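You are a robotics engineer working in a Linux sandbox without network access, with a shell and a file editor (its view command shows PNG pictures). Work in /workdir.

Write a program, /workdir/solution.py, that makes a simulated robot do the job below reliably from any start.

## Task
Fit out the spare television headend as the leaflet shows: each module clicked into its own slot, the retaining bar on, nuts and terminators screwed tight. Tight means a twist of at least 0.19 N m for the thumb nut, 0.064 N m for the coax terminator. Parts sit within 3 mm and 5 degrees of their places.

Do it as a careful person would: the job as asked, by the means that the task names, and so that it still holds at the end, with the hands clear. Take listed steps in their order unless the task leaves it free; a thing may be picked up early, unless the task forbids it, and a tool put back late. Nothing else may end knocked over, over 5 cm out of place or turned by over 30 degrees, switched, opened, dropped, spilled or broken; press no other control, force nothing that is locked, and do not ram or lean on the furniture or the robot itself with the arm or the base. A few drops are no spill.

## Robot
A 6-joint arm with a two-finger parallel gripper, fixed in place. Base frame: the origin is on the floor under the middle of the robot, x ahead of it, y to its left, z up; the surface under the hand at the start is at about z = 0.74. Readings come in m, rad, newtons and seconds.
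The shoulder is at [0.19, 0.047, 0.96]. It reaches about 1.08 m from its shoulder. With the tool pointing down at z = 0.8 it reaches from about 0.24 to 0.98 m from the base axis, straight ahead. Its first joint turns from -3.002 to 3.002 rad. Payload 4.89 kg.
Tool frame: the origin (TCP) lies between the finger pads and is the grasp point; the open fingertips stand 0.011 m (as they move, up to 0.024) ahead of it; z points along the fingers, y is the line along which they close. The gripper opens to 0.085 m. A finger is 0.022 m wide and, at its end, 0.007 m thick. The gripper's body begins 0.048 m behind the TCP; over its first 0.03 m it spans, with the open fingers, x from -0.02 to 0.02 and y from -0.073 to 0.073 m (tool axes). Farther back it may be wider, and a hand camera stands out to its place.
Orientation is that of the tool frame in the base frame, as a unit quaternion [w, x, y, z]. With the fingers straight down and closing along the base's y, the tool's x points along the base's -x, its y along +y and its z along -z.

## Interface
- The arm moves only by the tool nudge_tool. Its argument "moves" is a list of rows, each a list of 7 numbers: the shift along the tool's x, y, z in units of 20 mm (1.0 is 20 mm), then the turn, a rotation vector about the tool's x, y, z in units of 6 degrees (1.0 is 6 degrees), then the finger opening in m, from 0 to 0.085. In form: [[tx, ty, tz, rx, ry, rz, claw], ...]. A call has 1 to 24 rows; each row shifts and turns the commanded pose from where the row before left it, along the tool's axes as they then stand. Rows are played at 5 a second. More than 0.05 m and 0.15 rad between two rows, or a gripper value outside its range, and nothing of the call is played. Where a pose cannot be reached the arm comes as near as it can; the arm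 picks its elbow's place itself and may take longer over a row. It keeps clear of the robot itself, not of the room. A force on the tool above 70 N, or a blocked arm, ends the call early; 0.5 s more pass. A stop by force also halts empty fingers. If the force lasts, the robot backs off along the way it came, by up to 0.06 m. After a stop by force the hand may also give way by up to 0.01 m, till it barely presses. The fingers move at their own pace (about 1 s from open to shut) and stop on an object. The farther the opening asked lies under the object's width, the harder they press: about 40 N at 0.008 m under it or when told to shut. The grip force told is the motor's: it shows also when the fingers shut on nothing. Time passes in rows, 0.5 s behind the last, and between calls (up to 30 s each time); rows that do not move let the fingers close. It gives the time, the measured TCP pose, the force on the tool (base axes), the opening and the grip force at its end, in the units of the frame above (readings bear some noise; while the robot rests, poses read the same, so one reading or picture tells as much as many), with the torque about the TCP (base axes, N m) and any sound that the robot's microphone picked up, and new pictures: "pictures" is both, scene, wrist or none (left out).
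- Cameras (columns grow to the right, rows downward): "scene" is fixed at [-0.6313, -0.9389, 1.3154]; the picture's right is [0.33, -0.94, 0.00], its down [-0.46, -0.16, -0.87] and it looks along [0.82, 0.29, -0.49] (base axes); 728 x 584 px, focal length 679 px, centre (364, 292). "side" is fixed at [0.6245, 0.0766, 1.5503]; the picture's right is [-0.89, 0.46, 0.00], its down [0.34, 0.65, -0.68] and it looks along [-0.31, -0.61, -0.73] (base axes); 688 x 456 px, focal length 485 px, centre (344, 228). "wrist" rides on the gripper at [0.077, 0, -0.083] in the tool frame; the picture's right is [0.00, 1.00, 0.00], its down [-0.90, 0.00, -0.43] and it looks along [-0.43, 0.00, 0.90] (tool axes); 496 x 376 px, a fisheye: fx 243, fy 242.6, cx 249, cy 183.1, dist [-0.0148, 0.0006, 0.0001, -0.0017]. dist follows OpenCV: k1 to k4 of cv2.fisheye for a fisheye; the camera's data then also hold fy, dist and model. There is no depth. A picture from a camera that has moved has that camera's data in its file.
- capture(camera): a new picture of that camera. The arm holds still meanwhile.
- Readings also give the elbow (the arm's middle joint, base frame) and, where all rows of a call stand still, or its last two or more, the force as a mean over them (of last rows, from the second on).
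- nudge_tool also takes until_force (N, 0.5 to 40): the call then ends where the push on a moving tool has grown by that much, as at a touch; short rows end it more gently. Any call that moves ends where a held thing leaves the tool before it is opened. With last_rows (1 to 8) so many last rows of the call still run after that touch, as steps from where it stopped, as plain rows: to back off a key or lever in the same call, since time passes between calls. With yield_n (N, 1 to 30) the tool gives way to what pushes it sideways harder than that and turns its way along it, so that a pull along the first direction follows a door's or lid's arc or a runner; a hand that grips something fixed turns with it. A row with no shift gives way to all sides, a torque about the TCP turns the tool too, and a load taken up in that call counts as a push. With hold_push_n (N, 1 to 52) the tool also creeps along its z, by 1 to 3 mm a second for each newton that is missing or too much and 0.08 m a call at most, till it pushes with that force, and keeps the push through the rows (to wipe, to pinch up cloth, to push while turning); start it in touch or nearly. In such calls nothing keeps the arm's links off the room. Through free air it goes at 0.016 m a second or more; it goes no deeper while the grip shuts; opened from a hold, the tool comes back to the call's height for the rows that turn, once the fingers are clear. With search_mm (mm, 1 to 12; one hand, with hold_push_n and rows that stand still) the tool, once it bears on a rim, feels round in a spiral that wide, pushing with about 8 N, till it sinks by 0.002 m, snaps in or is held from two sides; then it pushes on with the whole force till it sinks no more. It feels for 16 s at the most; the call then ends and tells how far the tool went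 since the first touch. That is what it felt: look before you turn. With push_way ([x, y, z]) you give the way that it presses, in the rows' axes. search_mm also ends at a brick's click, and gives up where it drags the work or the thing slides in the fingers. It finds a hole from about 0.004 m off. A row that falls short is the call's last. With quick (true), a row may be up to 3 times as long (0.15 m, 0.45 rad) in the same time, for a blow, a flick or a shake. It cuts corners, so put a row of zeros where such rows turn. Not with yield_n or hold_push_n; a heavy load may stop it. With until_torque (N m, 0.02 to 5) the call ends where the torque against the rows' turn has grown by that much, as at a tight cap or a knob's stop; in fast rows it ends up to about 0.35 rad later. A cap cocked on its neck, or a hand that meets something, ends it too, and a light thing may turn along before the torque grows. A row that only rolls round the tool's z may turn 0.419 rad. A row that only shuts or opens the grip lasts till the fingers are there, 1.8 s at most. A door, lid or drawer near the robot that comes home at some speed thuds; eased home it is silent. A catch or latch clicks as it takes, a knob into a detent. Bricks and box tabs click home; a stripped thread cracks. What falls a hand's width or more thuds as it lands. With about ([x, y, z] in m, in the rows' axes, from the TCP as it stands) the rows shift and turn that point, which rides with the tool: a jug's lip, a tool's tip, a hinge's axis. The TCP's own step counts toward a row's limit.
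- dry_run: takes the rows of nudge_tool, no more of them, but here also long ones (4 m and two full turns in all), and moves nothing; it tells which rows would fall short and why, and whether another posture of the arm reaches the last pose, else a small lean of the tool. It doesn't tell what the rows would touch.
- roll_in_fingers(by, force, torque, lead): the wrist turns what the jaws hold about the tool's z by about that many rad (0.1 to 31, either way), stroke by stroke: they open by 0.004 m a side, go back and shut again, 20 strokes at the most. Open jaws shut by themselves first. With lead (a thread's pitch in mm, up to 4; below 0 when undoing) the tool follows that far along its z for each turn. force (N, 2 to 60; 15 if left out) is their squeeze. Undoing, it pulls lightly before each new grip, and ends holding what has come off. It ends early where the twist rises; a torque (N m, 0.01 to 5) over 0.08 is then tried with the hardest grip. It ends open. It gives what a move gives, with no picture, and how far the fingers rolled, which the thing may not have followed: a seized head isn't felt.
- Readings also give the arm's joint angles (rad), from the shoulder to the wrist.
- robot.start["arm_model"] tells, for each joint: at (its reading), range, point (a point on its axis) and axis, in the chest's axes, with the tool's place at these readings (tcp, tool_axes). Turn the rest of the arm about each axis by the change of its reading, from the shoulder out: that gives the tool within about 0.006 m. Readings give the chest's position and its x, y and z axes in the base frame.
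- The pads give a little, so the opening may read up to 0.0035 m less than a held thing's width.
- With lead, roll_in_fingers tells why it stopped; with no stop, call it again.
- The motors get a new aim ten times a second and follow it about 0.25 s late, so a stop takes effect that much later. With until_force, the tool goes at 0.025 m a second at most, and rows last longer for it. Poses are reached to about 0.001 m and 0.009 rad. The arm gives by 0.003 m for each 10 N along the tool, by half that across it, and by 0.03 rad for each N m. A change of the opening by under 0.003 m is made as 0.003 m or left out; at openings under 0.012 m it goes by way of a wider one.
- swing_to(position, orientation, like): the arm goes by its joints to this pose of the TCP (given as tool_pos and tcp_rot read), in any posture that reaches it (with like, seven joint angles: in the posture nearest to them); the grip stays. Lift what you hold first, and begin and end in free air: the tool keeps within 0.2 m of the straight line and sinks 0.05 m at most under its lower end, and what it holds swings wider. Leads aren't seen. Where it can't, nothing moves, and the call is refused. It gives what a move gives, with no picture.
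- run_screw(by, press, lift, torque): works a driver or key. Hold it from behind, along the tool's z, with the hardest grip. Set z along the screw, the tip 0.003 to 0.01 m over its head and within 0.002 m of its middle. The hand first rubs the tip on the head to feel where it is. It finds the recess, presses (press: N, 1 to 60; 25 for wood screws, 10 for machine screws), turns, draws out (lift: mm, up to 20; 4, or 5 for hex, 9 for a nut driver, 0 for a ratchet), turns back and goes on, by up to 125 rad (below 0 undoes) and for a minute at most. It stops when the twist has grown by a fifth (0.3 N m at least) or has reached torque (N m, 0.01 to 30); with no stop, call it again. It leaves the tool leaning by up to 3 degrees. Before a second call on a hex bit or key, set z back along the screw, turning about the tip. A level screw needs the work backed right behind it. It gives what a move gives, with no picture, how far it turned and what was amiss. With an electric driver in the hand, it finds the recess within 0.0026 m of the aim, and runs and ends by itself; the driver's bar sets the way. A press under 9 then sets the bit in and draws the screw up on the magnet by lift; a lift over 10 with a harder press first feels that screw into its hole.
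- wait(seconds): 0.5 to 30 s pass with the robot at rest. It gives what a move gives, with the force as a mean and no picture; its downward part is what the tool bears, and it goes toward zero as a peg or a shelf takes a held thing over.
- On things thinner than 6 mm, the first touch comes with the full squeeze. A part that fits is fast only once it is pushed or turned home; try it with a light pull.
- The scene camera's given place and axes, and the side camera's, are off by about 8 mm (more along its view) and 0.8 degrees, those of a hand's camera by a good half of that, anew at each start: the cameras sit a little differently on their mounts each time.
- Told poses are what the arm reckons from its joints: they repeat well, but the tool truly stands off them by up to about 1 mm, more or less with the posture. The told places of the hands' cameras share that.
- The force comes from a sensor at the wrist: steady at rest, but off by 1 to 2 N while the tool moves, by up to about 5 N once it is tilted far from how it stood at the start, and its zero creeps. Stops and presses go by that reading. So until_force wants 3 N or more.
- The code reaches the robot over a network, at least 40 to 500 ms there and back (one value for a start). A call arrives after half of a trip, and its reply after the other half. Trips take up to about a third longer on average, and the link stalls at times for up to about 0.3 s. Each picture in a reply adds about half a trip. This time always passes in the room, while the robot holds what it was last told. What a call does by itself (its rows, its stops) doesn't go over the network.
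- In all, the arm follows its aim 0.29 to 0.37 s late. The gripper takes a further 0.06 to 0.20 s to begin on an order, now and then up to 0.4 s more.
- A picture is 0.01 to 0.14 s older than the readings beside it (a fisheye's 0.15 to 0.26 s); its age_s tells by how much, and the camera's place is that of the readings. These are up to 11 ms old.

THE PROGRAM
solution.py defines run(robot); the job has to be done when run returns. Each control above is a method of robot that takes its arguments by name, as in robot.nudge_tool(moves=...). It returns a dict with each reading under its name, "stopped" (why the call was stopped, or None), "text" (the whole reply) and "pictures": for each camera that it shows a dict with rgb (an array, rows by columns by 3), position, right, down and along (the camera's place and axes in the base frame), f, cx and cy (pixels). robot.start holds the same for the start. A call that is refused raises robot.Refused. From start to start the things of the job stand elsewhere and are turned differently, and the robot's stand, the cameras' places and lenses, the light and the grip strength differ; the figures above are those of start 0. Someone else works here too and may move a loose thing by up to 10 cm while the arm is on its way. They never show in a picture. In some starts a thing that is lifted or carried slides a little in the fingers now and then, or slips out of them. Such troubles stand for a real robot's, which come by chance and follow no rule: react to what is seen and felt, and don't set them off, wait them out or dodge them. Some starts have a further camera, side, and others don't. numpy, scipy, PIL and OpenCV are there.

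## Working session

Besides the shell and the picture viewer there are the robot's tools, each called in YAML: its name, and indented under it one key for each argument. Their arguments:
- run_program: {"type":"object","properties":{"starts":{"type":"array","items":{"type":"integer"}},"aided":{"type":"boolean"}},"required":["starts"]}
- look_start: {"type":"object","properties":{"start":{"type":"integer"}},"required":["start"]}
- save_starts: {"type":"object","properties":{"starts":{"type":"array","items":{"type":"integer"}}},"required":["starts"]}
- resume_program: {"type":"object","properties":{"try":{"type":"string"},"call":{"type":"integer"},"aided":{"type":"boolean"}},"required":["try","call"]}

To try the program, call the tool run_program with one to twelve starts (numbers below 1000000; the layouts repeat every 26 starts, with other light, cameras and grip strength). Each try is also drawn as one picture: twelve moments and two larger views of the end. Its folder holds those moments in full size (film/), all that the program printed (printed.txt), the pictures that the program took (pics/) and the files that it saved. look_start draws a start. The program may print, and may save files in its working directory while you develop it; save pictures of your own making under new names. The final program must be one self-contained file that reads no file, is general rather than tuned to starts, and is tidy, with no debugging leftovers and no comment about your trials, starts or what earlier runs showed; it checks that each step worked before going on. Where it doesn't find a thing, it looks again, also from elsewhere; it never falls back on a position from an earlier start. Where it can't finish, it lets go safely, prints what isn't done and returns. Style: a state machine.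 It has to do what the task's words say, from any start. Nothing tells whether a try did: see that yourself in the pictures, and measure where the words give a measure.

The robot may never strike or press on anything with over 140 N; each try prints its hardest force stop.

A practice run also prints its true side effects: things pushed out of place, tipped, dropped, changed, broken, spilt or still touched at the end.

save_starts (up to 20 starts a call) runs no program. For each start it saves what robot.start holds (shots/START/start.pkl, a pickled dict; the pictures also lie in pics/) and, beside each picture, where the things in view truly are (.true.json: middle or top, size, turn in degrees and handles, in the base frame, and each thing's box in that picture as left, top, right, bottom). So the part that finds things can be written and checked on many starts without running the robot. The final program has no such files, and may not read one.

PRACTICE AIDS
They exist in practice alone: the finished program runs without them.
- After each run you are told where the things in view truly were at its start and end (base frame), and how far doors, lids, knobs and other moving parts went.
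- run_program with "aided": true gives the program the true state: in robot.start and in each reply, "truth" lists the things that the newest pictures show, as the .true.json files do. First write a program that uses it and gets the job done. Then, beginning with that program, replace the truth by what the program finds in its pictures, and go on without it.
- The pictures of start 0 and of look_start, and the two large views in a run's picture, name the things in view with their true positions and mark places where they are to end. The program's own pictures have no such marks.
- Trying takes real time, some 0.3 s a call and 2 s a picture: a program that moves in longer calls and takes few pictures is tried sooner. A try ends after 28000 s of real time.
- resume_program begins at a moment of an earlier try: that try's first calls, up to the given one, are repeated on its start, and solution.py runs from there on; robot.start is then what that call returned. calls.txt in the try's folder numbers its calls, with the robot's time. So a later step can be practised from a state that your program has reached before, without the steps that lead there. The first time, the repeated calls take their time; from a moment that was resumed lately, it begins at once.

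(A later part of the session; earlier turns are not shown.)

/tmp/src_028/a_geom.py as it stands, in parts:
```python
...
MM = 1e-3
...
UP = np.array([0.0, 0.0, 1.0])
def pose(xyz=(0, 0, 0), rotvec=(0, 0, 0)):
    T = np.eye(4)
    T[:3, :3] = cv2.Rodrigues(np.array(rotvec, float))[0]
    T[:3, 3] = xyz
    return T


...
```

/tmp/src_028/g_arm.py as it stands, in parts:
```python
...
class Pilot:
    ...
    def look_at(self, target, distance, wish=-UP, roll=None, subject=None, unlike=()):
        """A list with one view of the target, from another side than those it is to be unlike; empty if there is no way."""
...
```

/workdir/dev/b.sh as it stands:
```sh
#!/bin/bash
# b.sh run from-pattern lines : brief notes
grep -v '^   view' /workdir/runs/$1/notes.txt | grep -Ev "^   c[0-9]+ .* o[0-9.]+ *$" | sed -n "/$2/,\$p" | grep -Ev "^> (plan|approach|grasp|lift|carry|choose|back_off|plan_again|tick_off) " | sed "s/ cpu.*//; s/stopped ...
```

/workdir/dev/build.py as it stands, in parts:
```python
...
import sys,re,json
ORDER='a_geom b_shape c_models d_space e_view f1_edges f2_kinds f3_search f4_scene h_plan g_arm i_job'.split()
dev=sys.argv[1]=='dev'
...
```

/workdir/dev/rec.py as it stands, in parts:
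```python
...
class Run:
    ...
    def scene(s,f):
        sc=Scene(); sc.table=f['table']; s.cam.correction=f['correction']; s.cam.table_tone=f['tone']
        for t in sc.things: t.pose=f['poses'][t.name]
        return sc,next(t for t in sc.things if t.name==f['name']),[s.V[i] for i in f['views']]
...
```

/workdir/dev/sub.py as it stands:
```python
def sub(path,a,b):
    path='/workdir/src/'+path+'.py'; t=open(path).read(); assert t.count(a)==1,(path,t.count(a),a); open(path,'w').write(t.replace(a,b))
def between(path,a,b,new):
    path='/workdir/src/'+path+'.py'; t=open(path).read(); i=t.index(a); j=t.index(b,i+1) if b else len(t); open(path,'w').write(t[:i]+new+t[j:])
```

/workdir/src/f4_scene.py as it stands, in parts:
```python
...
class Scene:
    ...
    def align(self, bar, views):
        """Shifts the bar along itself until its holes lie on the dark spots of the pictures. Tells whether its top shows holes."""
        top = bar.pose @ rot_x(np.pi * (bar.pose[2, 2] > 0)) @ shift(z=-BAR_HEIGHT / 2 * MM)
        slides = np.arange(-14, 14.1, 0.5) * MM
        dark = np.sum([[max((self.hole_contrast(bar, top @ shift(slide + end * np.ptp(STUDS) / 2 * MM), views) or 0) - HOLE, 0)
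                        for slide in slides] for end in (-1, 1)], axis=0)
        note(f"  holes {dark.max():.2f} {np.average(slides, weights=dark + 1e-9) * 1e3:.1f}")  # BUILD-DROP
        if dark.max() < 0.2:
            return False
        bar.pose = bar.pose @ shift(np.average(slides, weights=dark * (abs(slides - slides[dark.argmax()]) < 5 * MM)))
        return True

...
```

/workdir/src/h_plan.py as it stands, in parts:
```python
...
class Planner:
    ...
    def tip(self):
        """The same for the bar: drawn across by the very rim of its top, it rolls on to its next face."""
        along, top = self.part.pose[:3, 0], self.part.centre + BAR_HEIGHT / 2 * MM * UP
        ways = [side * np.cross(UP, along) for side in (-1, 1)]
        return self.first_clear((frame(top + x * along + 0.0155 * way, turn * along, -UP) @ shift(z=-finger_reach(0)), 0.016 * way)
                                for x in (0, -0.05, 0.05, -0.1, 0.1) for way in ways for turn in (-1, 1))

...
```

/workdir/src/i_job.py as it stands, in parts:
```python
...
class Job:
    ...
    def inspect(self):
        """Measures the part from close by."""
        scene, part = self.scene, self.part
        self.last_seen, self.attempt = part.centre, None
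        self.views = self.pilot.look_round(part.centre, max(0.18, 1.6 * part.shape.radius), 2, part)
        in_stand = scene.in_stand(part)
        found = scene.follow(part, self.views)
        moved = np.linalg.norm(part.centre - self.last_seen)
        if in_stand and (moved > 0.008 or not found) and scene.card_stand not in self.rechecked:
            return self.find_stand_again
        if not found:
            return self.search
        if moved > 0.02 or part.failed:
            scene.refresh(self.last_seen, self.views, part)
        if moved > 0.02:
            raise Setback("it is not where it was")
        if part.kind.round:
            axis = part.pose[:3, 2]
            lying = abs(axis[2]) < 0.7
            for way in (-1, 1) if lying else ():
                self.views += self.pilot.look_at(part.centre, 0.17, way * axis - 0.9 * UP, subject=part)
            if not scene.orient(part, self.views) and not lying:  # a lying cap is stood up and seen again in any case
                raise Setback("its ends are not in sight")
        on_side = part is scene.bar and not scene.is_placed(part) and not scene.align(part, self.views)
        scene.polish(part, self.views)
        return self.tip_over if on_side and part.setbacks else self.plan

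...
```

View /workdir/dev/a.png

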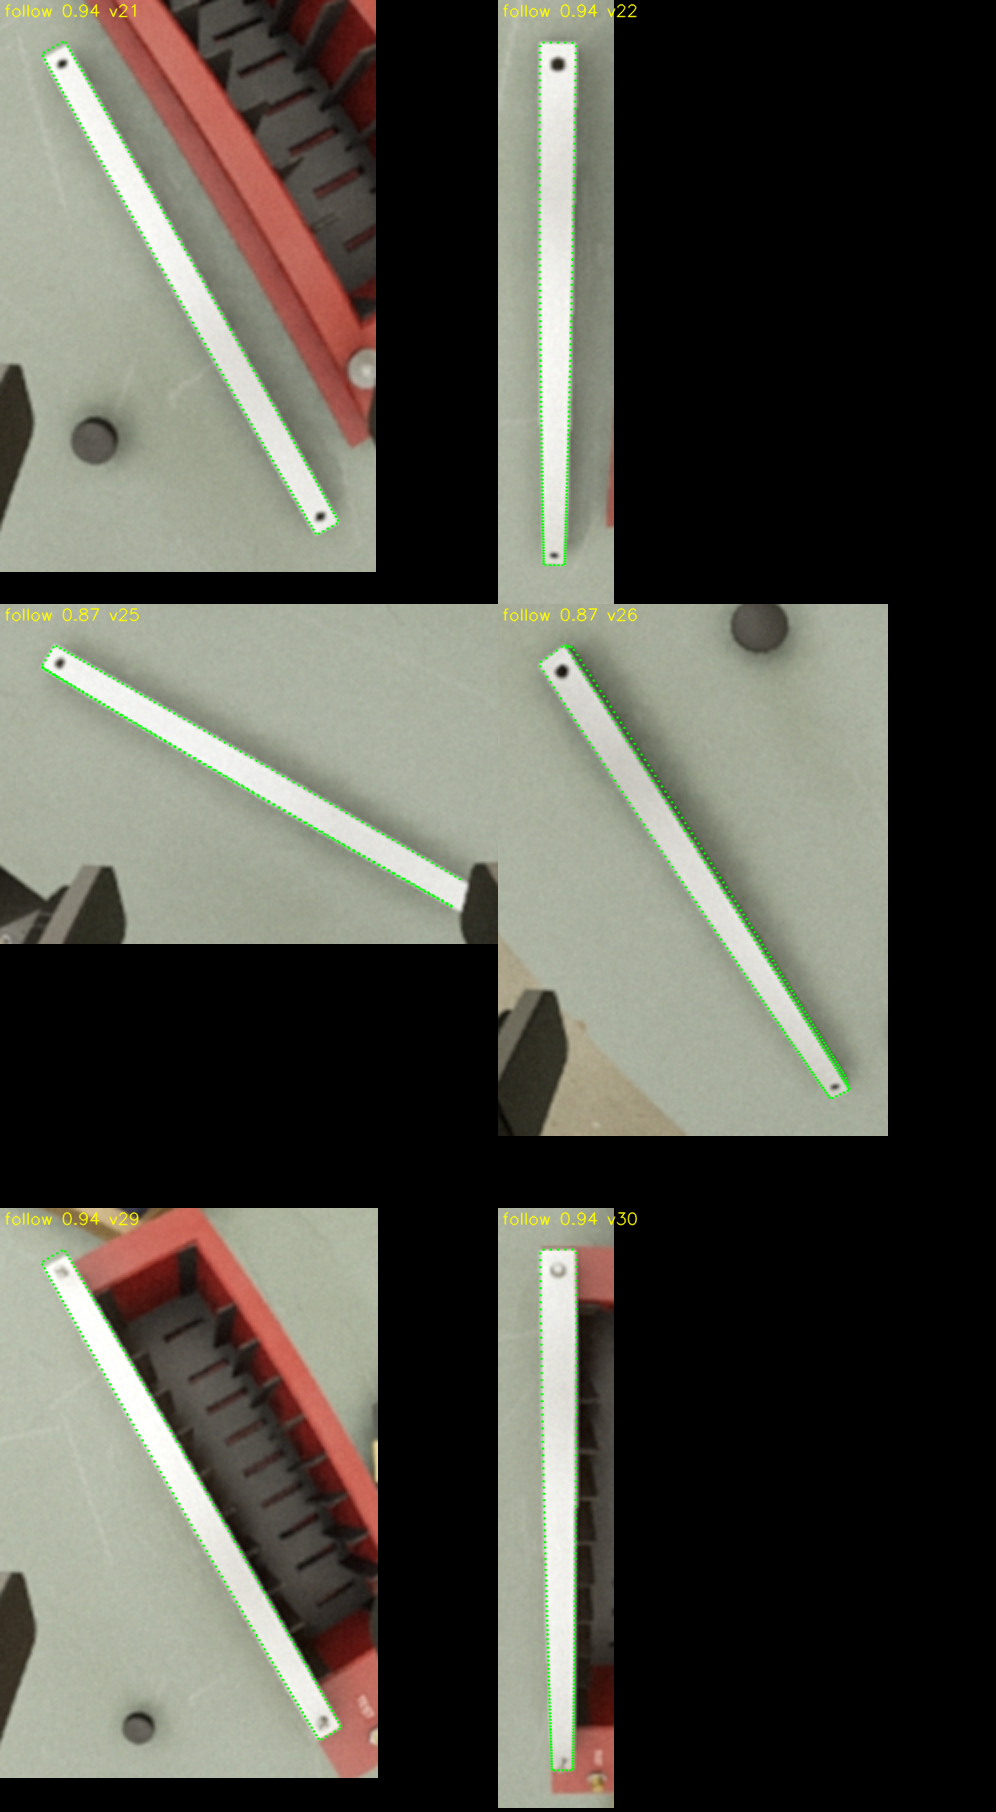

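```bash
cd /workdir; W=150 dev/b.sh 021_start93 '^> lay_bar' 200 | grep -v "confirm\|sight" | head -40 | cut -c1-140
```

```text
> lay_bar retaining bar t817
   c257 p[491.2,394.7,887.0] d[0.2,0.1,10.1] F[0.5,0.4,-0.1] o0.0147 {uf4} STOP 
   c258 p[488.6,398.7,879.7] d[-2.6,4.0,-7.3] F[0.4,0.1,5.4] o0.0147 {'hold_push_n': 8, 'search_mm': 4} STOP it sank and bears agai{'went': 
   c259 p[488.6,398.7,879.7] d[0.0,0.0,19.4] F[0.9,0.3,0.2] o0.0147 {uf4} STOP 
   c260 p[478.1,405.7,879.9] d[-10.5,7.0,0.2] F[0.0,0.8,6.0] o0.0147 {'hold_push_n': 8, 'search_mm': 4}  {'went': [-0.0103, 0.0072, 0.0001]}
   c261 p[477.9,406.6,879.9] d[-0.2,0.9,19.9] F[1.2,-0.6,0.4] o0.0147 {uf4} STOP 
   c262 p[478.3,405.3,879.2] d[0.4,-1.3,-0.7] F[0.9,-0.2,5.7] o0.0147 {'hold_push_n': 8, 'search_mm': 4}  {'went': [0.0006, -0.0017, -0.0007
!! retaining bar: it did not go over the studs
   c263 p[488.5,397.2,895.4] d[-2.1,2.4,-4.0] F[-7.4,8.2,-2.3] o0.0147 {uf15}  
  from hand cost 0.40 stops 0 swing 0
  held retaining bar 0.90 at[-30,-43,132] tilt5 slid[-1.2,-0.2,-1.5][0.0,3.7,0.1] TRUE[-5.0,4.3,-1.3]
> lay_bar retaining bar t871
   c266 p[487.6,398.2,882.2] d[-2.7,3.2,6.9] F[0.5,0.8,-0.4] o0.0154 {uf4} STOP 
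   c267 p[485.6,406.9,878.3] d[-2.0,8.7,-3.9] F[-0.1,0.6,5.6] o0.0147 {'hold_push_n': 8, 'search_mm': 4}  {'went': [-0.0018, 0.0084, -0.0003
   c268 p[485.7,406.9,878.3] d[0.1,0.0,20.8] F[0.3,0.2,0.2] o0.0147 {uf4} STOP 
   c269 p[484.6,406.5,877.7] d[-1.1,-0.4,-0.6] F[1.0,-0.2,6.1] o0.0154 {'hold_push_n': 8, 'search_mm': 4}  {'went': [-0.001, -0.0001, -0.000
   c270 p[484.6,407.2,878.1] d[0.0,0.7,20.5] F[1.1,-1.0,1.2] o0.0147 {uf4} STOP 
   c271 p[485.4,406.8,877.5] d[0.8,-0.4,-0.6] F[1.1,-0.3,6.0] o0.0147 {'hold_push_n': 8, 'search_mm': 4}  {'went': [0.0008, -0.0006, -0.0005
!! retaining bar: it did not go over the studs
   c272 p[488.6,395.9,895.8] d[-1.9,1.7,-3.3] F[-1.1,3.1,-2.8] o0.0147 {uf15}  
  held retaining bar 0.93 at[-30,-44,129] tilt8 slid[-1.2,-0.1,-1.1][-0.0,6.7,-0.1] TRUE[-4.3,3.9,-1.1]
> lay_bar retaining bar t940
   c275 p[487.9,400.3,889.8] d[-3.1,3.1,15.7] F[-0.3,1.0,-2.1] o0.0147 {uf4} STOP 
   c276 p[482.6,409.0,877.1] d[-5.3,8.7,-12.7] F[-0.7,1.4,5.3] o0.0147 {'hold_push_n': 8, 'search_mm': 4}  {'went': [-0.0048, 0.008, 0.0]}
   c277 p[482.8,408.8,877.1] d[0.2,-0.2,21.5] F[0.1,0.3,-0.5] o0.0147 {uf4} STOP 
   c278 p[483.2,408.5,876.4] d[0.4,-0.3,-0.7] F[1.0,-0.1,6.3] o0.0147 {'hold_push_n': 8, 'search_mm': 4}  {'went': [0.0004, -0.0002, -0.0006
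   c279 p[483.4,408.4,876.4] d[0.2,-0.1,20.7] F[0.9,0.6,1.0] o0.0147 {uf4} STOP 
   c280 p[484.1,407.0,875.8] d[0.7,-1.4,-0.6] F[0.8,-0.0,6.3] o0.0147 {'hold_push_n': 8, 'search_mm': 4}  {'went': [0.0005, -0.0008, -0.0005
!! retaining bar: it did not go over the studs
   c281 p[488.0,396.8,896.4] d[-1.9,1.7,-1.2] F[-3.7,10.2,1.2] o0.0157 {uf15}  
  held retaining bar 0.51 at[-36,-42,122] tilt18 slid[-0.9,0.3,-2.4][-0.0,16.7,-0.1] TRUE[-0.3,1.4,6.1]
!! retaining bar: it has swung in the fingers
   c283 p[487.4,397.5,895.5] d[-1.8,1.6,-0.8] F[-5.1,11.8,0.4] o0.0163 {uf15}  
  held retaining bar 0.90 at[-27,-46,139] tilt3 slid[3.7,-0.5,-0.1][0.0,-3.4,0.1] TRUE[0.0,0.2,0.5]
> lay_bar retaining bar t1026
   c287 p[492.9,392.7,871.9] d[0.9,-0.7,-1.0] F[0.8,0.8,-0.9] o0.0147 {uf4}  
   c288 p[492.7,392.3,861.1] d[0.7,-1.1,6.0] F[0.7,0.6,1.0] o0.0147 {uf4} STOP 
> inspect retaining bar t1038
  follow retaining bar 0.88 at[-26,-44,104] tilt4 moved 3.8 TRUE[0.8,-1.4,-1.1]
  polish retaining bar 1.00 at[-26,-44,103] tilt5 moved 0.0 TRUE[0.8,-1.4,-1.0]
```

```bash
cd /workdir/dev; python - <<'EOF'
from sub import *
sub('i_job',"""        in_stand = scene.in_stand(part)
        found = scene.follow""","""        if part is scene.bar:  # views from over its length leave its height in doubt
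            across = np.cross(UP, part.pose[:3, 0])
            way = np.copysign(0.6, across @ (scene.chassis.centre - part.centre)) * across - UP
            self.views += self.pilot.look_at(part.centre, 0.25, way, subject=part)
        in_stand = scene.in_stand(part)
        found = scene.follow""")
sub('f4_scene',"slides = np.arange(-14, 14.1, 0.5) * MM","slides = np.arange(-25, 25.1, 0.5) * MM")
sub('h_plan',"0.0155 * way","0.0145 * way")
EOF
cd ..; echo '{"147":["bar","TIP"],"148":["bar","TIP"],"149":["bar"],"150":["bar"],"151":["bar","TIP"],"152":["bar","TIP"]}' > dev/cfg.json; python dev/build.py dev
```

```text
2407 lines
```

run_program:
  starts: [147,148,149,150,151,152]
  aided: true

```text
start 147: the program ran to its end; ended at 317 s after 87 calls; force stops 0; side effects: none; picture: runs/031_start147/film.png
truly, at the start (base frame, m): retaining bar middle [0.424, -0.45, 0.747], turned 39.0 degrees; power module middle [0.208, -0.624, 0.763], turned -107.0 degrees; fan module middle [0.063, -0.808, 0.758], turned 152.0 degrees; channel card middle [0.75, -0.458, 0.799], turned -135.0 degrees; channel card middle [0.639, -0.413, 0.799], turned -135.0 degrees; channel card middle [0.782, -0.425, 0.799], turned -135.0 degrees; channel card middle [0.737, -0.315, 0.799], turned -135.0 degrees; channel card middle [0.717, -0.491, 0.799], turned -135.0 degrees; channel card middle [0.704, -0.348, 0.799], turned -135.0 degrees; blank filler middle [0.627, -0.615, 0.752], turned -156.0 degrees; thumb nut middle [0.202, -0.919, 0.748], turned 74.0 degrees; thumb nut middle [0.13, -0.739, 0.748], turned 43.0 degrees; coax terminator middle [0.34, -0.961, 0.747], turned 26.0 degrees; coax terminator middle [0.454, -0.928, 0.747], turned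 173.0 degrees; module stand middle [0.278, -0.84, 0.758], turned -135.0 degrees
truly, at the end (base frame, m): retaining bar middle [0.426, -0.531, 0.843], turned -135.0 degrees; power module middle [0.208, -0.624, 0.763], turned -107.0 degrees; fan module middle [0.063, -0.808, 0.758], turned 152.0 degrees; channel card middle [0.75, -0.458, 0.799], turned -135.0 degrees; channel card middle [0.639, -0.413, 0.799], turned -135.0 degrees; channel card middle [0.782, -0.425, 0.799], turned -135.0 degrees; channel card middle [0.737, -0.315, 0.799], turned -135.0 degrees; channel card middle [0.717, -0.491, 0.799], turned -135.0 degrees; channel card middle [0.704, -0.348, 0.799], turned -135.0 degrees; blank filler middle [0.627, -0.615, 0.752], turned -156.0 degrees; thumb nut middle [0.202, -0.919, 0.748], turned 74.0 degrees; thumb nut middle [0.13, -0.739, 0.748], turned 43.0 degrees; coax terminator middle [0.34, -0.961, 0.747], turned 26.0 degrees; coax terminator middle [0.454, -0.928, 0.747], turned 173.0 degrees; headend chassis middle [0.439, -0.58, 0.799], turned -135.0 degrees; module stand middle [0.278, -0.84, 0.758], turned -135.0 degrees
retaining bar: it lay on its side
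retaining bar: it lay on its side
retaining bar: it lay on its side
Not done: power module, orange card, blue card, white card, green card, purple card, yellow card, blank filler, fan module, left thumb nut, right thumb nut, front terminator, rear terminator

start 148: the program ran to its end; ended at 302 s after 71 calls; force stops 0; side effects: none; picture: runs/031_start148/film.png
truly, at the start (base frame, m): retaining bar middle [0.351, -0.51, 0.747], turned 59.0 degrees; power module middle [0.486, -0.828, 0.763], turned 155.0 degrees; fan module middle [0.172, -1.02, 0.758], turned 100.0 degrees; channel card middle [0.741, -0.449, 0.799], turned -125.0 degrees; channel card middle [0.624, -0.424, 0.799], turned -125.0 degrees; channel card middle [0.767, -0.411, 0.799], turned -125.0 degrees; channel card middle [0.703, -0.31, 0.799], turned -125.0 degrees; channel card middle [0.715, -0.487, 0.799], turned -125.0 degrees; channel card middle [0.677, -0.348, 0.799], turned -125.0 degrees; blank filler middle [0.407, -0.461, 0.763], turned -26.0 degrees; thumb nut middle [0.149, -0.864, 0.748], turned 1.0 degrees; thumb nut middle [0.202, -0.54, 0.748], turned -23.0 degrees; coax terminator middle [-0.013, -0.882, 0.747], turned -13.0 degrees; coax terminator middle [0.162, -0.803, 0.747], turned 121.0 degrees; headend chassis middle [0.438, -0.651, 0.799], turned -135.0 degrees
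truly, at the end (base frame, m): retaining bar middle [0.426, -0.601, 0.843], turned -135.0 degrees; power module middle [0.486, -0.828, 0.763], turned 155.0 degrees; fan module middle [0.172, -1.02, 0.758], turned 100.0 degrees; channel card middle [0.741, -0.449, 0.799], turned -125.0 degrees; channel card middle [0.624, -0.424, 0.799], turned -125.0 degrees; channel card middle [0.767, -0.411, 0.799], turned -125.0 degrees; channel card middle [0.703, -0.31, 0.799], turned -125.0 degrees; channel card middle [0.715, -0.487, 0.799], turned -125.0 degrees; channel card middle [0.677, -0.348, 0.799], turned -125.0 degrees; blank filler middle [0.464, -0.449, 0.752], turned 68.0 degrees; thumb nut middle [0.149, -0.864, 0.748], turned 1.0 degrees; thumb nut middle [0.202, -0.54, 0.748], turned -23.0 degrees; coax terminator middle [-0.013, -0.882, 0.747], turned -13.0 degrees; coax terminator middle [0.162, -0.803, 0.747], turned 121.0 degrees; headend chassis middle [0.438, -0.651, 0.799], turned -135.0 degrees; module stand middle [0.278, -0.91, 0.758], turned -135.0 degrees
retaining bar: it lay on its side
Not done: power module, orange card, blue card, white card, green card, purple card, yellow card, blank filler, fan module, left thumb nut, right thumb nut, front terminator, rear terminator

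start 149: the program ran to its end; ended at 381 s after 101 calls; force stops 0; side effects: none; picture: runs/031_start149/film.png
truly, at the start (base frame, m): retaining bar middle [0.36, -0.533, 0.747], turned -135.0 degrees; power module middle [0.214, -0.966, 0.763], turned -54.0 degrees; fan module middle [0.15, -0.581, 0.758], turned -132.0 degrees; channel card middle [0.681, -0.372, 0.799], turned -125.0 degrees; channel card middle [0.565, -0.345, 0.799], turned -125.0 degrees; channel card middle [0.708, -0.334, 0.799], turned -125.0 degrees; channel card middle [0.645, -0.233, 0.799], turned -125.0 degrees; channel card middle [0.654, -0.409, 0.799], turned -125.0 degrees; channel card middle [0.618, -0.27, 0.799], turned -125.0 degrees; blank filler middle [0.761, -0.441, 0.752], turned -127.0 degrees; thumb nut middle [0.419, -0.822, 0.748], turned -102.0 degrees; thumb nut middle [0.304, -0.512, 0.748], turned -113.0 degrees; coax terminator middle [0.124, -0.706, 0.747], turned 93.0 degrees; coax terminator middle [0.043, -0.926, 0.747], turned 51.0 degrees; headend chassis middle [0.439, -0.58, 0.799], turned -135.0 degrees
truly, at the end (base frame, m): retaining bar middle [0.425, -0.531, 0.843], turned 45.0 degrees; power module middle [0.214, -0.966, 0.763], turned -54.0 degrees; fan module middle [0.15, -0.581, 0.758], turned -132.0 degrees; channel card middle [0.681, -0.372, 0.799], turned -125.0 degrees; channel card middle [0.565, -0.345, 0.799], turned -125.0 degrees; channel card middle [0.708, -0.334, 0.799], turned -125.0 degrees; channel card middle [0.645, -0.233, 0.799], turned -125.0 degrees; channel card middle [0.654, -0.409, 0.799], turned -125.0 degrees; channel card middle [0.618, -0.27, 0.799], turned -125.0 degrees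; blank filler middle [0.761, -0.441, 0.752], turned -127.0 degrees; thumb nut middle [0.419, -0.822, 0.748], turned -102.0 degrees; thumb nut middle [0.301, -0.52, 0.748], turned -86.0 degrees; coax terminator middle [0.124, -0.706, 0.747], turned 93.0 degrees; coax terminator middle [0.043, -0.926, 0.747], turned 51.0 degrees; headend chassis middle [0.439, -0.58, 0.799], turned -135.0 degrees; card stand middle [0.651, -0.322, 0.758], turned -125.0 degrees
retaining bar: the hand could not get at it
retaining bar: it is not where it was
retaining bar: it slipped out of the fingers
Not done: power module, orange card, blue card, white card, green card, purple card, yellow card, blank filler, fan module, left thumb nut, right thumb nut, front terminator, rear terminator

start 150: the program ran to its end; ended at 349 s after 86 calls; force stops 0; side effects: none; picture: runs/031_start150/film.png
truly, at the start (base frame, m): retaining bar middle [0.584, -0.217, 0.747], turned -91.0 degrees; power module middle [0.809, -0.182, 0.763], turned 152.0 degrees; fan module middle [0.854, -0.329, 0.758], turned -109.0 degrees; channel card middle [0.804, 0.195, 0.799], turned -65.0 degrees; channel card middle [0.724, 0.107, 0.799], turned -65.0 degrees; channel card middle [0.784, 0.237, 0.799], turned -65.0 degrees; channel card middle [0.665, 0.231, 0.799], turned -65.0 degrees; channel card middle [0.823, 0.154, 0.799], turned -65.0 degrees; channel card middle [0.685, 0.19, 0.799], turned -65.0 degrees; blank filler middle [0.593, 0.292, 0.752], turned -15.0 degrees; thumb nut middle [0.914, -0.425, 0.748], turned 168.0 degrees; thumb nut middle [0.497, -0.262, 0.748], turned -108.0 degrees; coax terminator middle [0.468, -0.523, 0.747], turned 96.0 degrees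; coax terminator middle [0.441, -0.144, 0.747], turned -170.0 degrees; headend chassis middle [0.67, -0.15, 0.799], turned -90.0 degrees; module stand middle [0.74, -0.448, 0.758], turned -90.0 degrees
truly, at the end (base frame, m): retaining bar middle [0.627, -0.124, 0.843], turned 90.0 degrees; power module middle [0.809, -0.182, 0.763], turned 152.0 degrees; fan module middle [0.854, -0.329, 0.758], turned -109.0 degrees; channel card middle [0.804, 0.195, 0.799], turned -65.0 degrees; channel card middle [0.724, 0.107, 0.799], turned -65.0 degrees; channel card middle [0.784, 0.237, 0.799], turned -65.0 degrees; channel card middle [0.665, 0.231, 0.799], turned -65.0 degrees; channel card middle [0.823, 0.154, 0.799], turned -65.0 degrees; channel card middle [0.685, 0.19, 0.799], turned -65.0 degrees; blank filler middle [0.593, 0.292, 0.752], turned -15.0 degrees; thumb nut middle [0.914, -0.425, 0.748], turned 168.0 degrees; thumb nut middle [0.497, -0.262, 0.748], turned -108.0 degrees; coax terminator middle [0.468, -0.523, 0.747], turned 96.0 degrees; coax terminator middle [0.441, -0.144, 0.747], turned -170.0 degrees; headend chassis middle [0.67, -0.15, 0.799], turned -90.0 degrees; card stand middle [0.746, 0.193, 0.758], turned -65.0 degrees
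retaining bar: it slipped out of the fingers
Not done: power module, orange card, blue card, white card, green card, purple card, yellow card, blank filler, fan module, left thumb nut, right thumb nut, front terminator, rear terminator

start 151: the program ran to its end; ended at 250 s after 62 calls; force stops 0; side effects: none; picture: runs/031_start151/film.png
truly, at the start (base frame, m): retaining bar middle [0.435, -0.374, 0.747], turned 51.0 degrees; power module middle [0.11, -0.647, 0.763], turned 139.0 degrees; fan module middle [0.198, -0.484, 0.758], turned -146.0 degrees; channel card middle [0.731, -0.436, 0.799], turned -134.0 degrees; channel card middle [0.62, -0.393, 0.799], turned -134.0 degrees; channel card middle [0.763, -0.402, 0.799], turned -134.0 degrees; channel card middle [0.715, -0.293, 0.799], turned -134.0 degrees; channel card middle [0.699, -0.469, 0.799], turned -134.0 degrees; channel card middle [0.683, -0.326, 0.799], turned -134.0 degrees; blank filler middle [0.744, -0.202, 0.752], turned -110.0 degrees; thumb nut middle [0.131, -0.791, 0.748], turned 115.0 degrees; thumb nut middle [0.435, -0.912, 0.748], turned 53.0 degrees; coax terminator middle [0.154, -0.74, 0.747], turned -30.0 degrees; coax terminator middle [0.018, -0.777, 0.747], turned 172.0 degrees; card stand middle [0.708, -0.382, 0.758], turned -134.0 degrees
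truly, at the end (base frame, m): retaining bar middle [0.426, -0.53, 0.843], turned 45.0 degrees; power module middle [0.11, -0.647, 0.763], turned 139.0 degrees; fan module middle [0.198, -0.484, 0.758], turned -146.0 degrees; channel card middle [0.731, -0.436, 0.799], turned -134.0 degrees; channel card middle [0.62, -0.393, 0.799], turned -134.0 degrees; channel card middle [0.763, -0.402, 0.799], turned -134.0 degrees; channel card middle [0.715, -0.293, 0.799], turned -134.0 degrees; channel card middle [0.699, -0.469, 0.799], turned -134.0 degrees; channel card middle [0.683, -0.326, 0.799], turned -134.0 degrees; blank filler middle [0.744, -0.202, 0.752], turned -110.0 degrees; thumb nut middle [0.131, -0.791, 0.748], turned 115.0 degrees; thumb nut middle [0.435, -0.912, 0.748], turned 53.0 degrees; coax terminator middle [0.154, -0.74, 0.747], turned -30.0 degrees; coax terminator middle [0.018, -0.777, 0.747], turned 172.0 degrees; headend chassis middle [0.439, -0.58, 0.799], turned -135.0 degrees; card stand middle [0.708, -0.382, 0.758], turned -134.0 degrees
retaining bar: it lay on its side
Not done: power module, orange card, blue card, white card, green card, purple card, yellow card, blank filler, fan module, left thumb nut, right thumb nut, front terminator, rear terminator

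start 152: the program ran to its end; ended at 287 s after 74 calls; force stops 0; side effects: none; picture: runs/031_start152/film.png
truly, at the start (base frame, m): retaining bar middle [0.21, -0.506, 0.747], turned -136.0 degrees; power module middle [0.388, -0.891, 0.763], turned 48.0 degrees; fan module middle [0.162, -0.963, 0.758], turned -107.0 degrees; channel card middle [0.775, -0.414, 0.799], turned -105.0 degrees; channel card middle [0.657, -0.429, 0.799], turned -105.0 degrees; channel card middle [0.788, -0.37, 0.799], turned -105.0 degrees; channel card middle [0.694, -0.296, 0.799], turned -105.0 degrees; channel card middle [0.763, -0.458, 0.799], turned -105.0 degrees; channel card middle [0.682, -0.34, 0.799], turned -105.0 degrees; blank filler middle [0.521, -0.369, 0.758], turned 93.0 degrees; thumb nut middle [0.188, -0.694, 0.748], turned 28.0 degrees; thumb nut middle [0.457, -0.736, 0.748], turned -115.0 degrees; coax terminator middle [0.08, -0.659, 0.747], turned 44.0 degrees; coax terminator middle [0.172, -0.616, 0.747], turned -174.0 degrees; headend chassis middle [0.439, -0.58, 0.799], turned -135.0 degrees
truly, at the end (base frame, m): retaining bar middle [0.426, -0.531, 0.843], turned -135.0 degrees; power module middle [0.388, -0.891, 0.763], turned 48.0 degrees; fan module middle [0.162, -0.963, 0.758], turned -107.0 degrees; channel card middle [0.775, -0.414, 0.799], turned -105.0 degrees; channel card middle [0.657, -0.429, 0.799], turned -105.0 degrees; channel card middle [0.788, -0.37, 0.799], turned -105.0 degrees; channel card middle [0.694, -0.296, 0.799], turned -105.0 degrees; channel card middle [0.763, -0.458, 0.799], turned -105.0 degrees; channel card middle [0.682, -0.34, 0.799], turned -105.0 degrees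; blank filler middle [0.521, -0.369, 0.758], turned 93.0 degrees; thumb nut middle [0.188, -0.694, 0.748], turned 28.0 degrees; thumb nut middle [0.457, -0.736, 0.748], turned -115.0 degrees; coax terminator middle [0.08, -0.659, 0.747], turned 44.0 degrees; coax terminator middle [0.172, -0.616, 0.747], turned -174.0 degrees; headend chassis middle [0.439, -0.58, 0.799], turned -135.0 degrees; module stand middle [0.278, -0.84, 0.758], turned -135.0 degrees
retaining bar: it lay on its side
retaining bar: it lay on its side
Not done: power module, orange card, blue card, white card, green card, purple card, yellow card, blank filler, fan module, left thumb nut, right thumb nut, front terminator, rear terminator
```

```bash
cd /workdir; for s in 147 148 149 150 151 152; do echo == $s; grep -E "follow retaining|holes|polish ret|^!!|^> (lay|tip)|plan cost" runs/031_start$s/notes.txt | sed 's/ cpu.*//; s/retaining bar//; s/ w[0-9]*$//' | tr -s ' ' | tr '\n' '|' | cut -c1-1100; echo; done; grep -m1 "find blank" runs/031_start148/notes.txt;  grep -m1 "find blank" runs/031_start152/notes.txt; grep -h "find blank" runs/02[357]*_start{122,126}/notes.txt
```

```text
== 147
 follow 0.86 at[-81,-102,6] tilt2 moved 2.3 TRUE[0.5,-0.8,0.2]| holes 2.34 0.1|> tip_over t158|!! : it lay on its side| follow 0.82 at[-82,-114,6] tilt0 moved 4.5 TRUE[0.3,-1.4,-0.1]| holes 0.00 0.0|> tip_over t193|!! : it lay on its side| follow 0.05 at[-85,-129,7] tilt0 moved 2.3 TRUE[8.3,-13.7,-0.7]| holes 0.00 0.0|> tip_over t228|!! : it lay on its side| follow 0.84 at[-84,-125,6] tilt1 moved 5.8 TRUE[6.8,-10.2,0.4]| holes 1.50 -0.0| plan cost 0.51 stops 0 grasp 10 w15 lift 0.025|> lay_bar t290| follow 0.83 at[-26,-43,102] tilt3 moved 3.1 TRUE[0.3,-1.3,-0.1]| polish 1.00 at[-26,-43,102] tilt3 moved 0.0 TRUE[0.2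,-1.3,-0.0]|

== 148
 follow 0.80 at[-38,-161,6] tilt1 moved 1.1 TRUE[0.8,-0.3,0.5]| holes 2.79 -0.0|> tip_over t190|!! : it lay on its side| follow 0.80 at[-40,-147,7] tilt0 moved 3.0 TRUE[1.5,-0.0,0.2]| holes 3.11 0.1| plan cost 0.54 stops 0 grasp 10 w15 lift 0.055|> lay_bar t269| follow 0.91 at[-26,-43,102] tilt3 moved 4.2 TRUE[0.5,0.3,0.7]| polish 1.00 at[-26,-43,102] tilt3 moved 0.0 TRUE[0.5,0.3,0.7]|

== 149
 follow 0.86 at[23,-88,7] tilt2 moved 1.6 TRUE[1.1,1.6,-0.6]| holes 1.44 -0.1|!! : the hand could not get at it| follow 0.19 at[83,-103,7] tilt1 moved 5.2 TRUE[28.5,18.0,-0.4]|!! : it is not where it was| follow 0.84 at[51,-95,6] tilt1 moved 0.8 TRUE[0.2,1.4,0.2]| holes 1.70 -0.0| plan cost 3.09 stops 1 grasp 3 w15 lift 0.025|!! : it slipped out of the fingers| follow 0.89 at[52,-96,6] tilt3 moved 1.2 TRUE[0.4,0.8,-0.1]| holes 1.50 -0.2| plan cost 3.09 stops 1 grasp 3 w15 lift 0.025| follow 0.84 at[-51,-199,6] tilt1 moved 1.8 TRUE[0.2,1.5,0.0]| holes 1.72 0.0| plan cost 0.47 stops 0 grasp 10 w15 lift 0.025|> lay_bar t356| follow 0.87 at[-24,-44,103] tilt3 moved 4.1 TRUE[0.8,1.4,-0.7]| polish 1.00 at[-24,-44,103] tilt3 moved 0.0 TRUE[0.8,1.4,-0.5]|

== 150
 follow 0.89 at[68,-86,7] tilt1 moved 1.1 TRUE[-1.9,1.2,0.0]| holes 1.48 0.1| plan cost 2.65 stops 1 grasp 1 w15 lift 0.025|!! : it slipped out of the fingers| follow 0.85 at[76,-78,6] tilt1 moved 1.6 TRUE[-2.2,0.6,0.2]| holes 1.46 -0.2| plan cost 2.65 stops 1 grasp 1 w15 lift 0.025| follow 0.87 at[231,-259,6] tilt1 moved 3.5 TRUE[-1.9,0.9,0.5]| holes 1.44 -0.1| plan cost 0.43 stops 0 grasp 10 w15 lift 0.025|> lay_bar t319| follow 0.80 at[-25,-43,103] tilt0 moved 3.2 TRUE[-1.4,1.2,-0.3]| polish 1.00 at[-25,-43,103] tilt0 moved 0.0 TRUE[-1.4,1.3,-0.2]|

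== 151
 follow 0.81 at[-150,-149,6] tilt1 moved 1.5 TRUE[-5.4,-7.5,-0.1]| holes 2.44 7.4|> tip_over t165|!! : it lay on its side| follow 0.07 at[-143,-163,5] tilt0 moved 2.7 TRUE[9.6,-12.3,0.4]| holes 3.22 -0.3| plan cost 0.48 stops 0 grasp 10 w15 lift 0.025|> lay_bar t223| follow 0.89 at[-26,-43,102] tilt3 moved 4.1 TRUE[-1.1,-0.7,0.0]| polish 1.00 at[-26,-43,102] tilt3 moved 0.0 TRUE[-1.1,-0.7,0.0]|

== 152
 follow 0.86 at[111,-214,7] tilt3 moved 1.9 TRUE[-0.4,0.3,-0.7]| holes 1.52 0.1|> tip_over t166|!! : it lay on its side| follow 0.85 at[110,-225,6] tilt1 moved 5.1 TRUE[-1.7,0.2,-0.4]| holes 0.00 0.0|> tip_over t201|!! : it lay on its side| follow 0.86 at[110,-237,6] tilt2 moved 5.3 TRUE[-2.0,-0.4,-0.1]| holes 1.79 -0.2| plan cost 0.45 stops 0 grasp 10 w15 lift 0.025|> lay_bar t259| follow 0.86 at[-25,-44,103] tilt4 moved 3.8 TRUE[-1.1,-0.1,-0.6]| polish 1.00 at[-25,-44,103] tilt4 moved 0.0 TRUE[-1.1,-0.1,-0.6]|

  find blank filler 0.85 at[-111,-156,21] tilt89 TRUE[1.0,0.7,1.3] cpu41
  find blank filler 0.79 at[-208,-90,16] tilt87 TRUE[-2.2,0.0,1.1] cpu37
  find blank filler 0.81 at[-111,-156,21] tilt89 TRUE[-0.6,-0.4,1.7] cpu32
  find blank filler 0.72 at[-208,-91,13] tilt89 TRUE[-1.5,1.2,3.7] cpu31
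```

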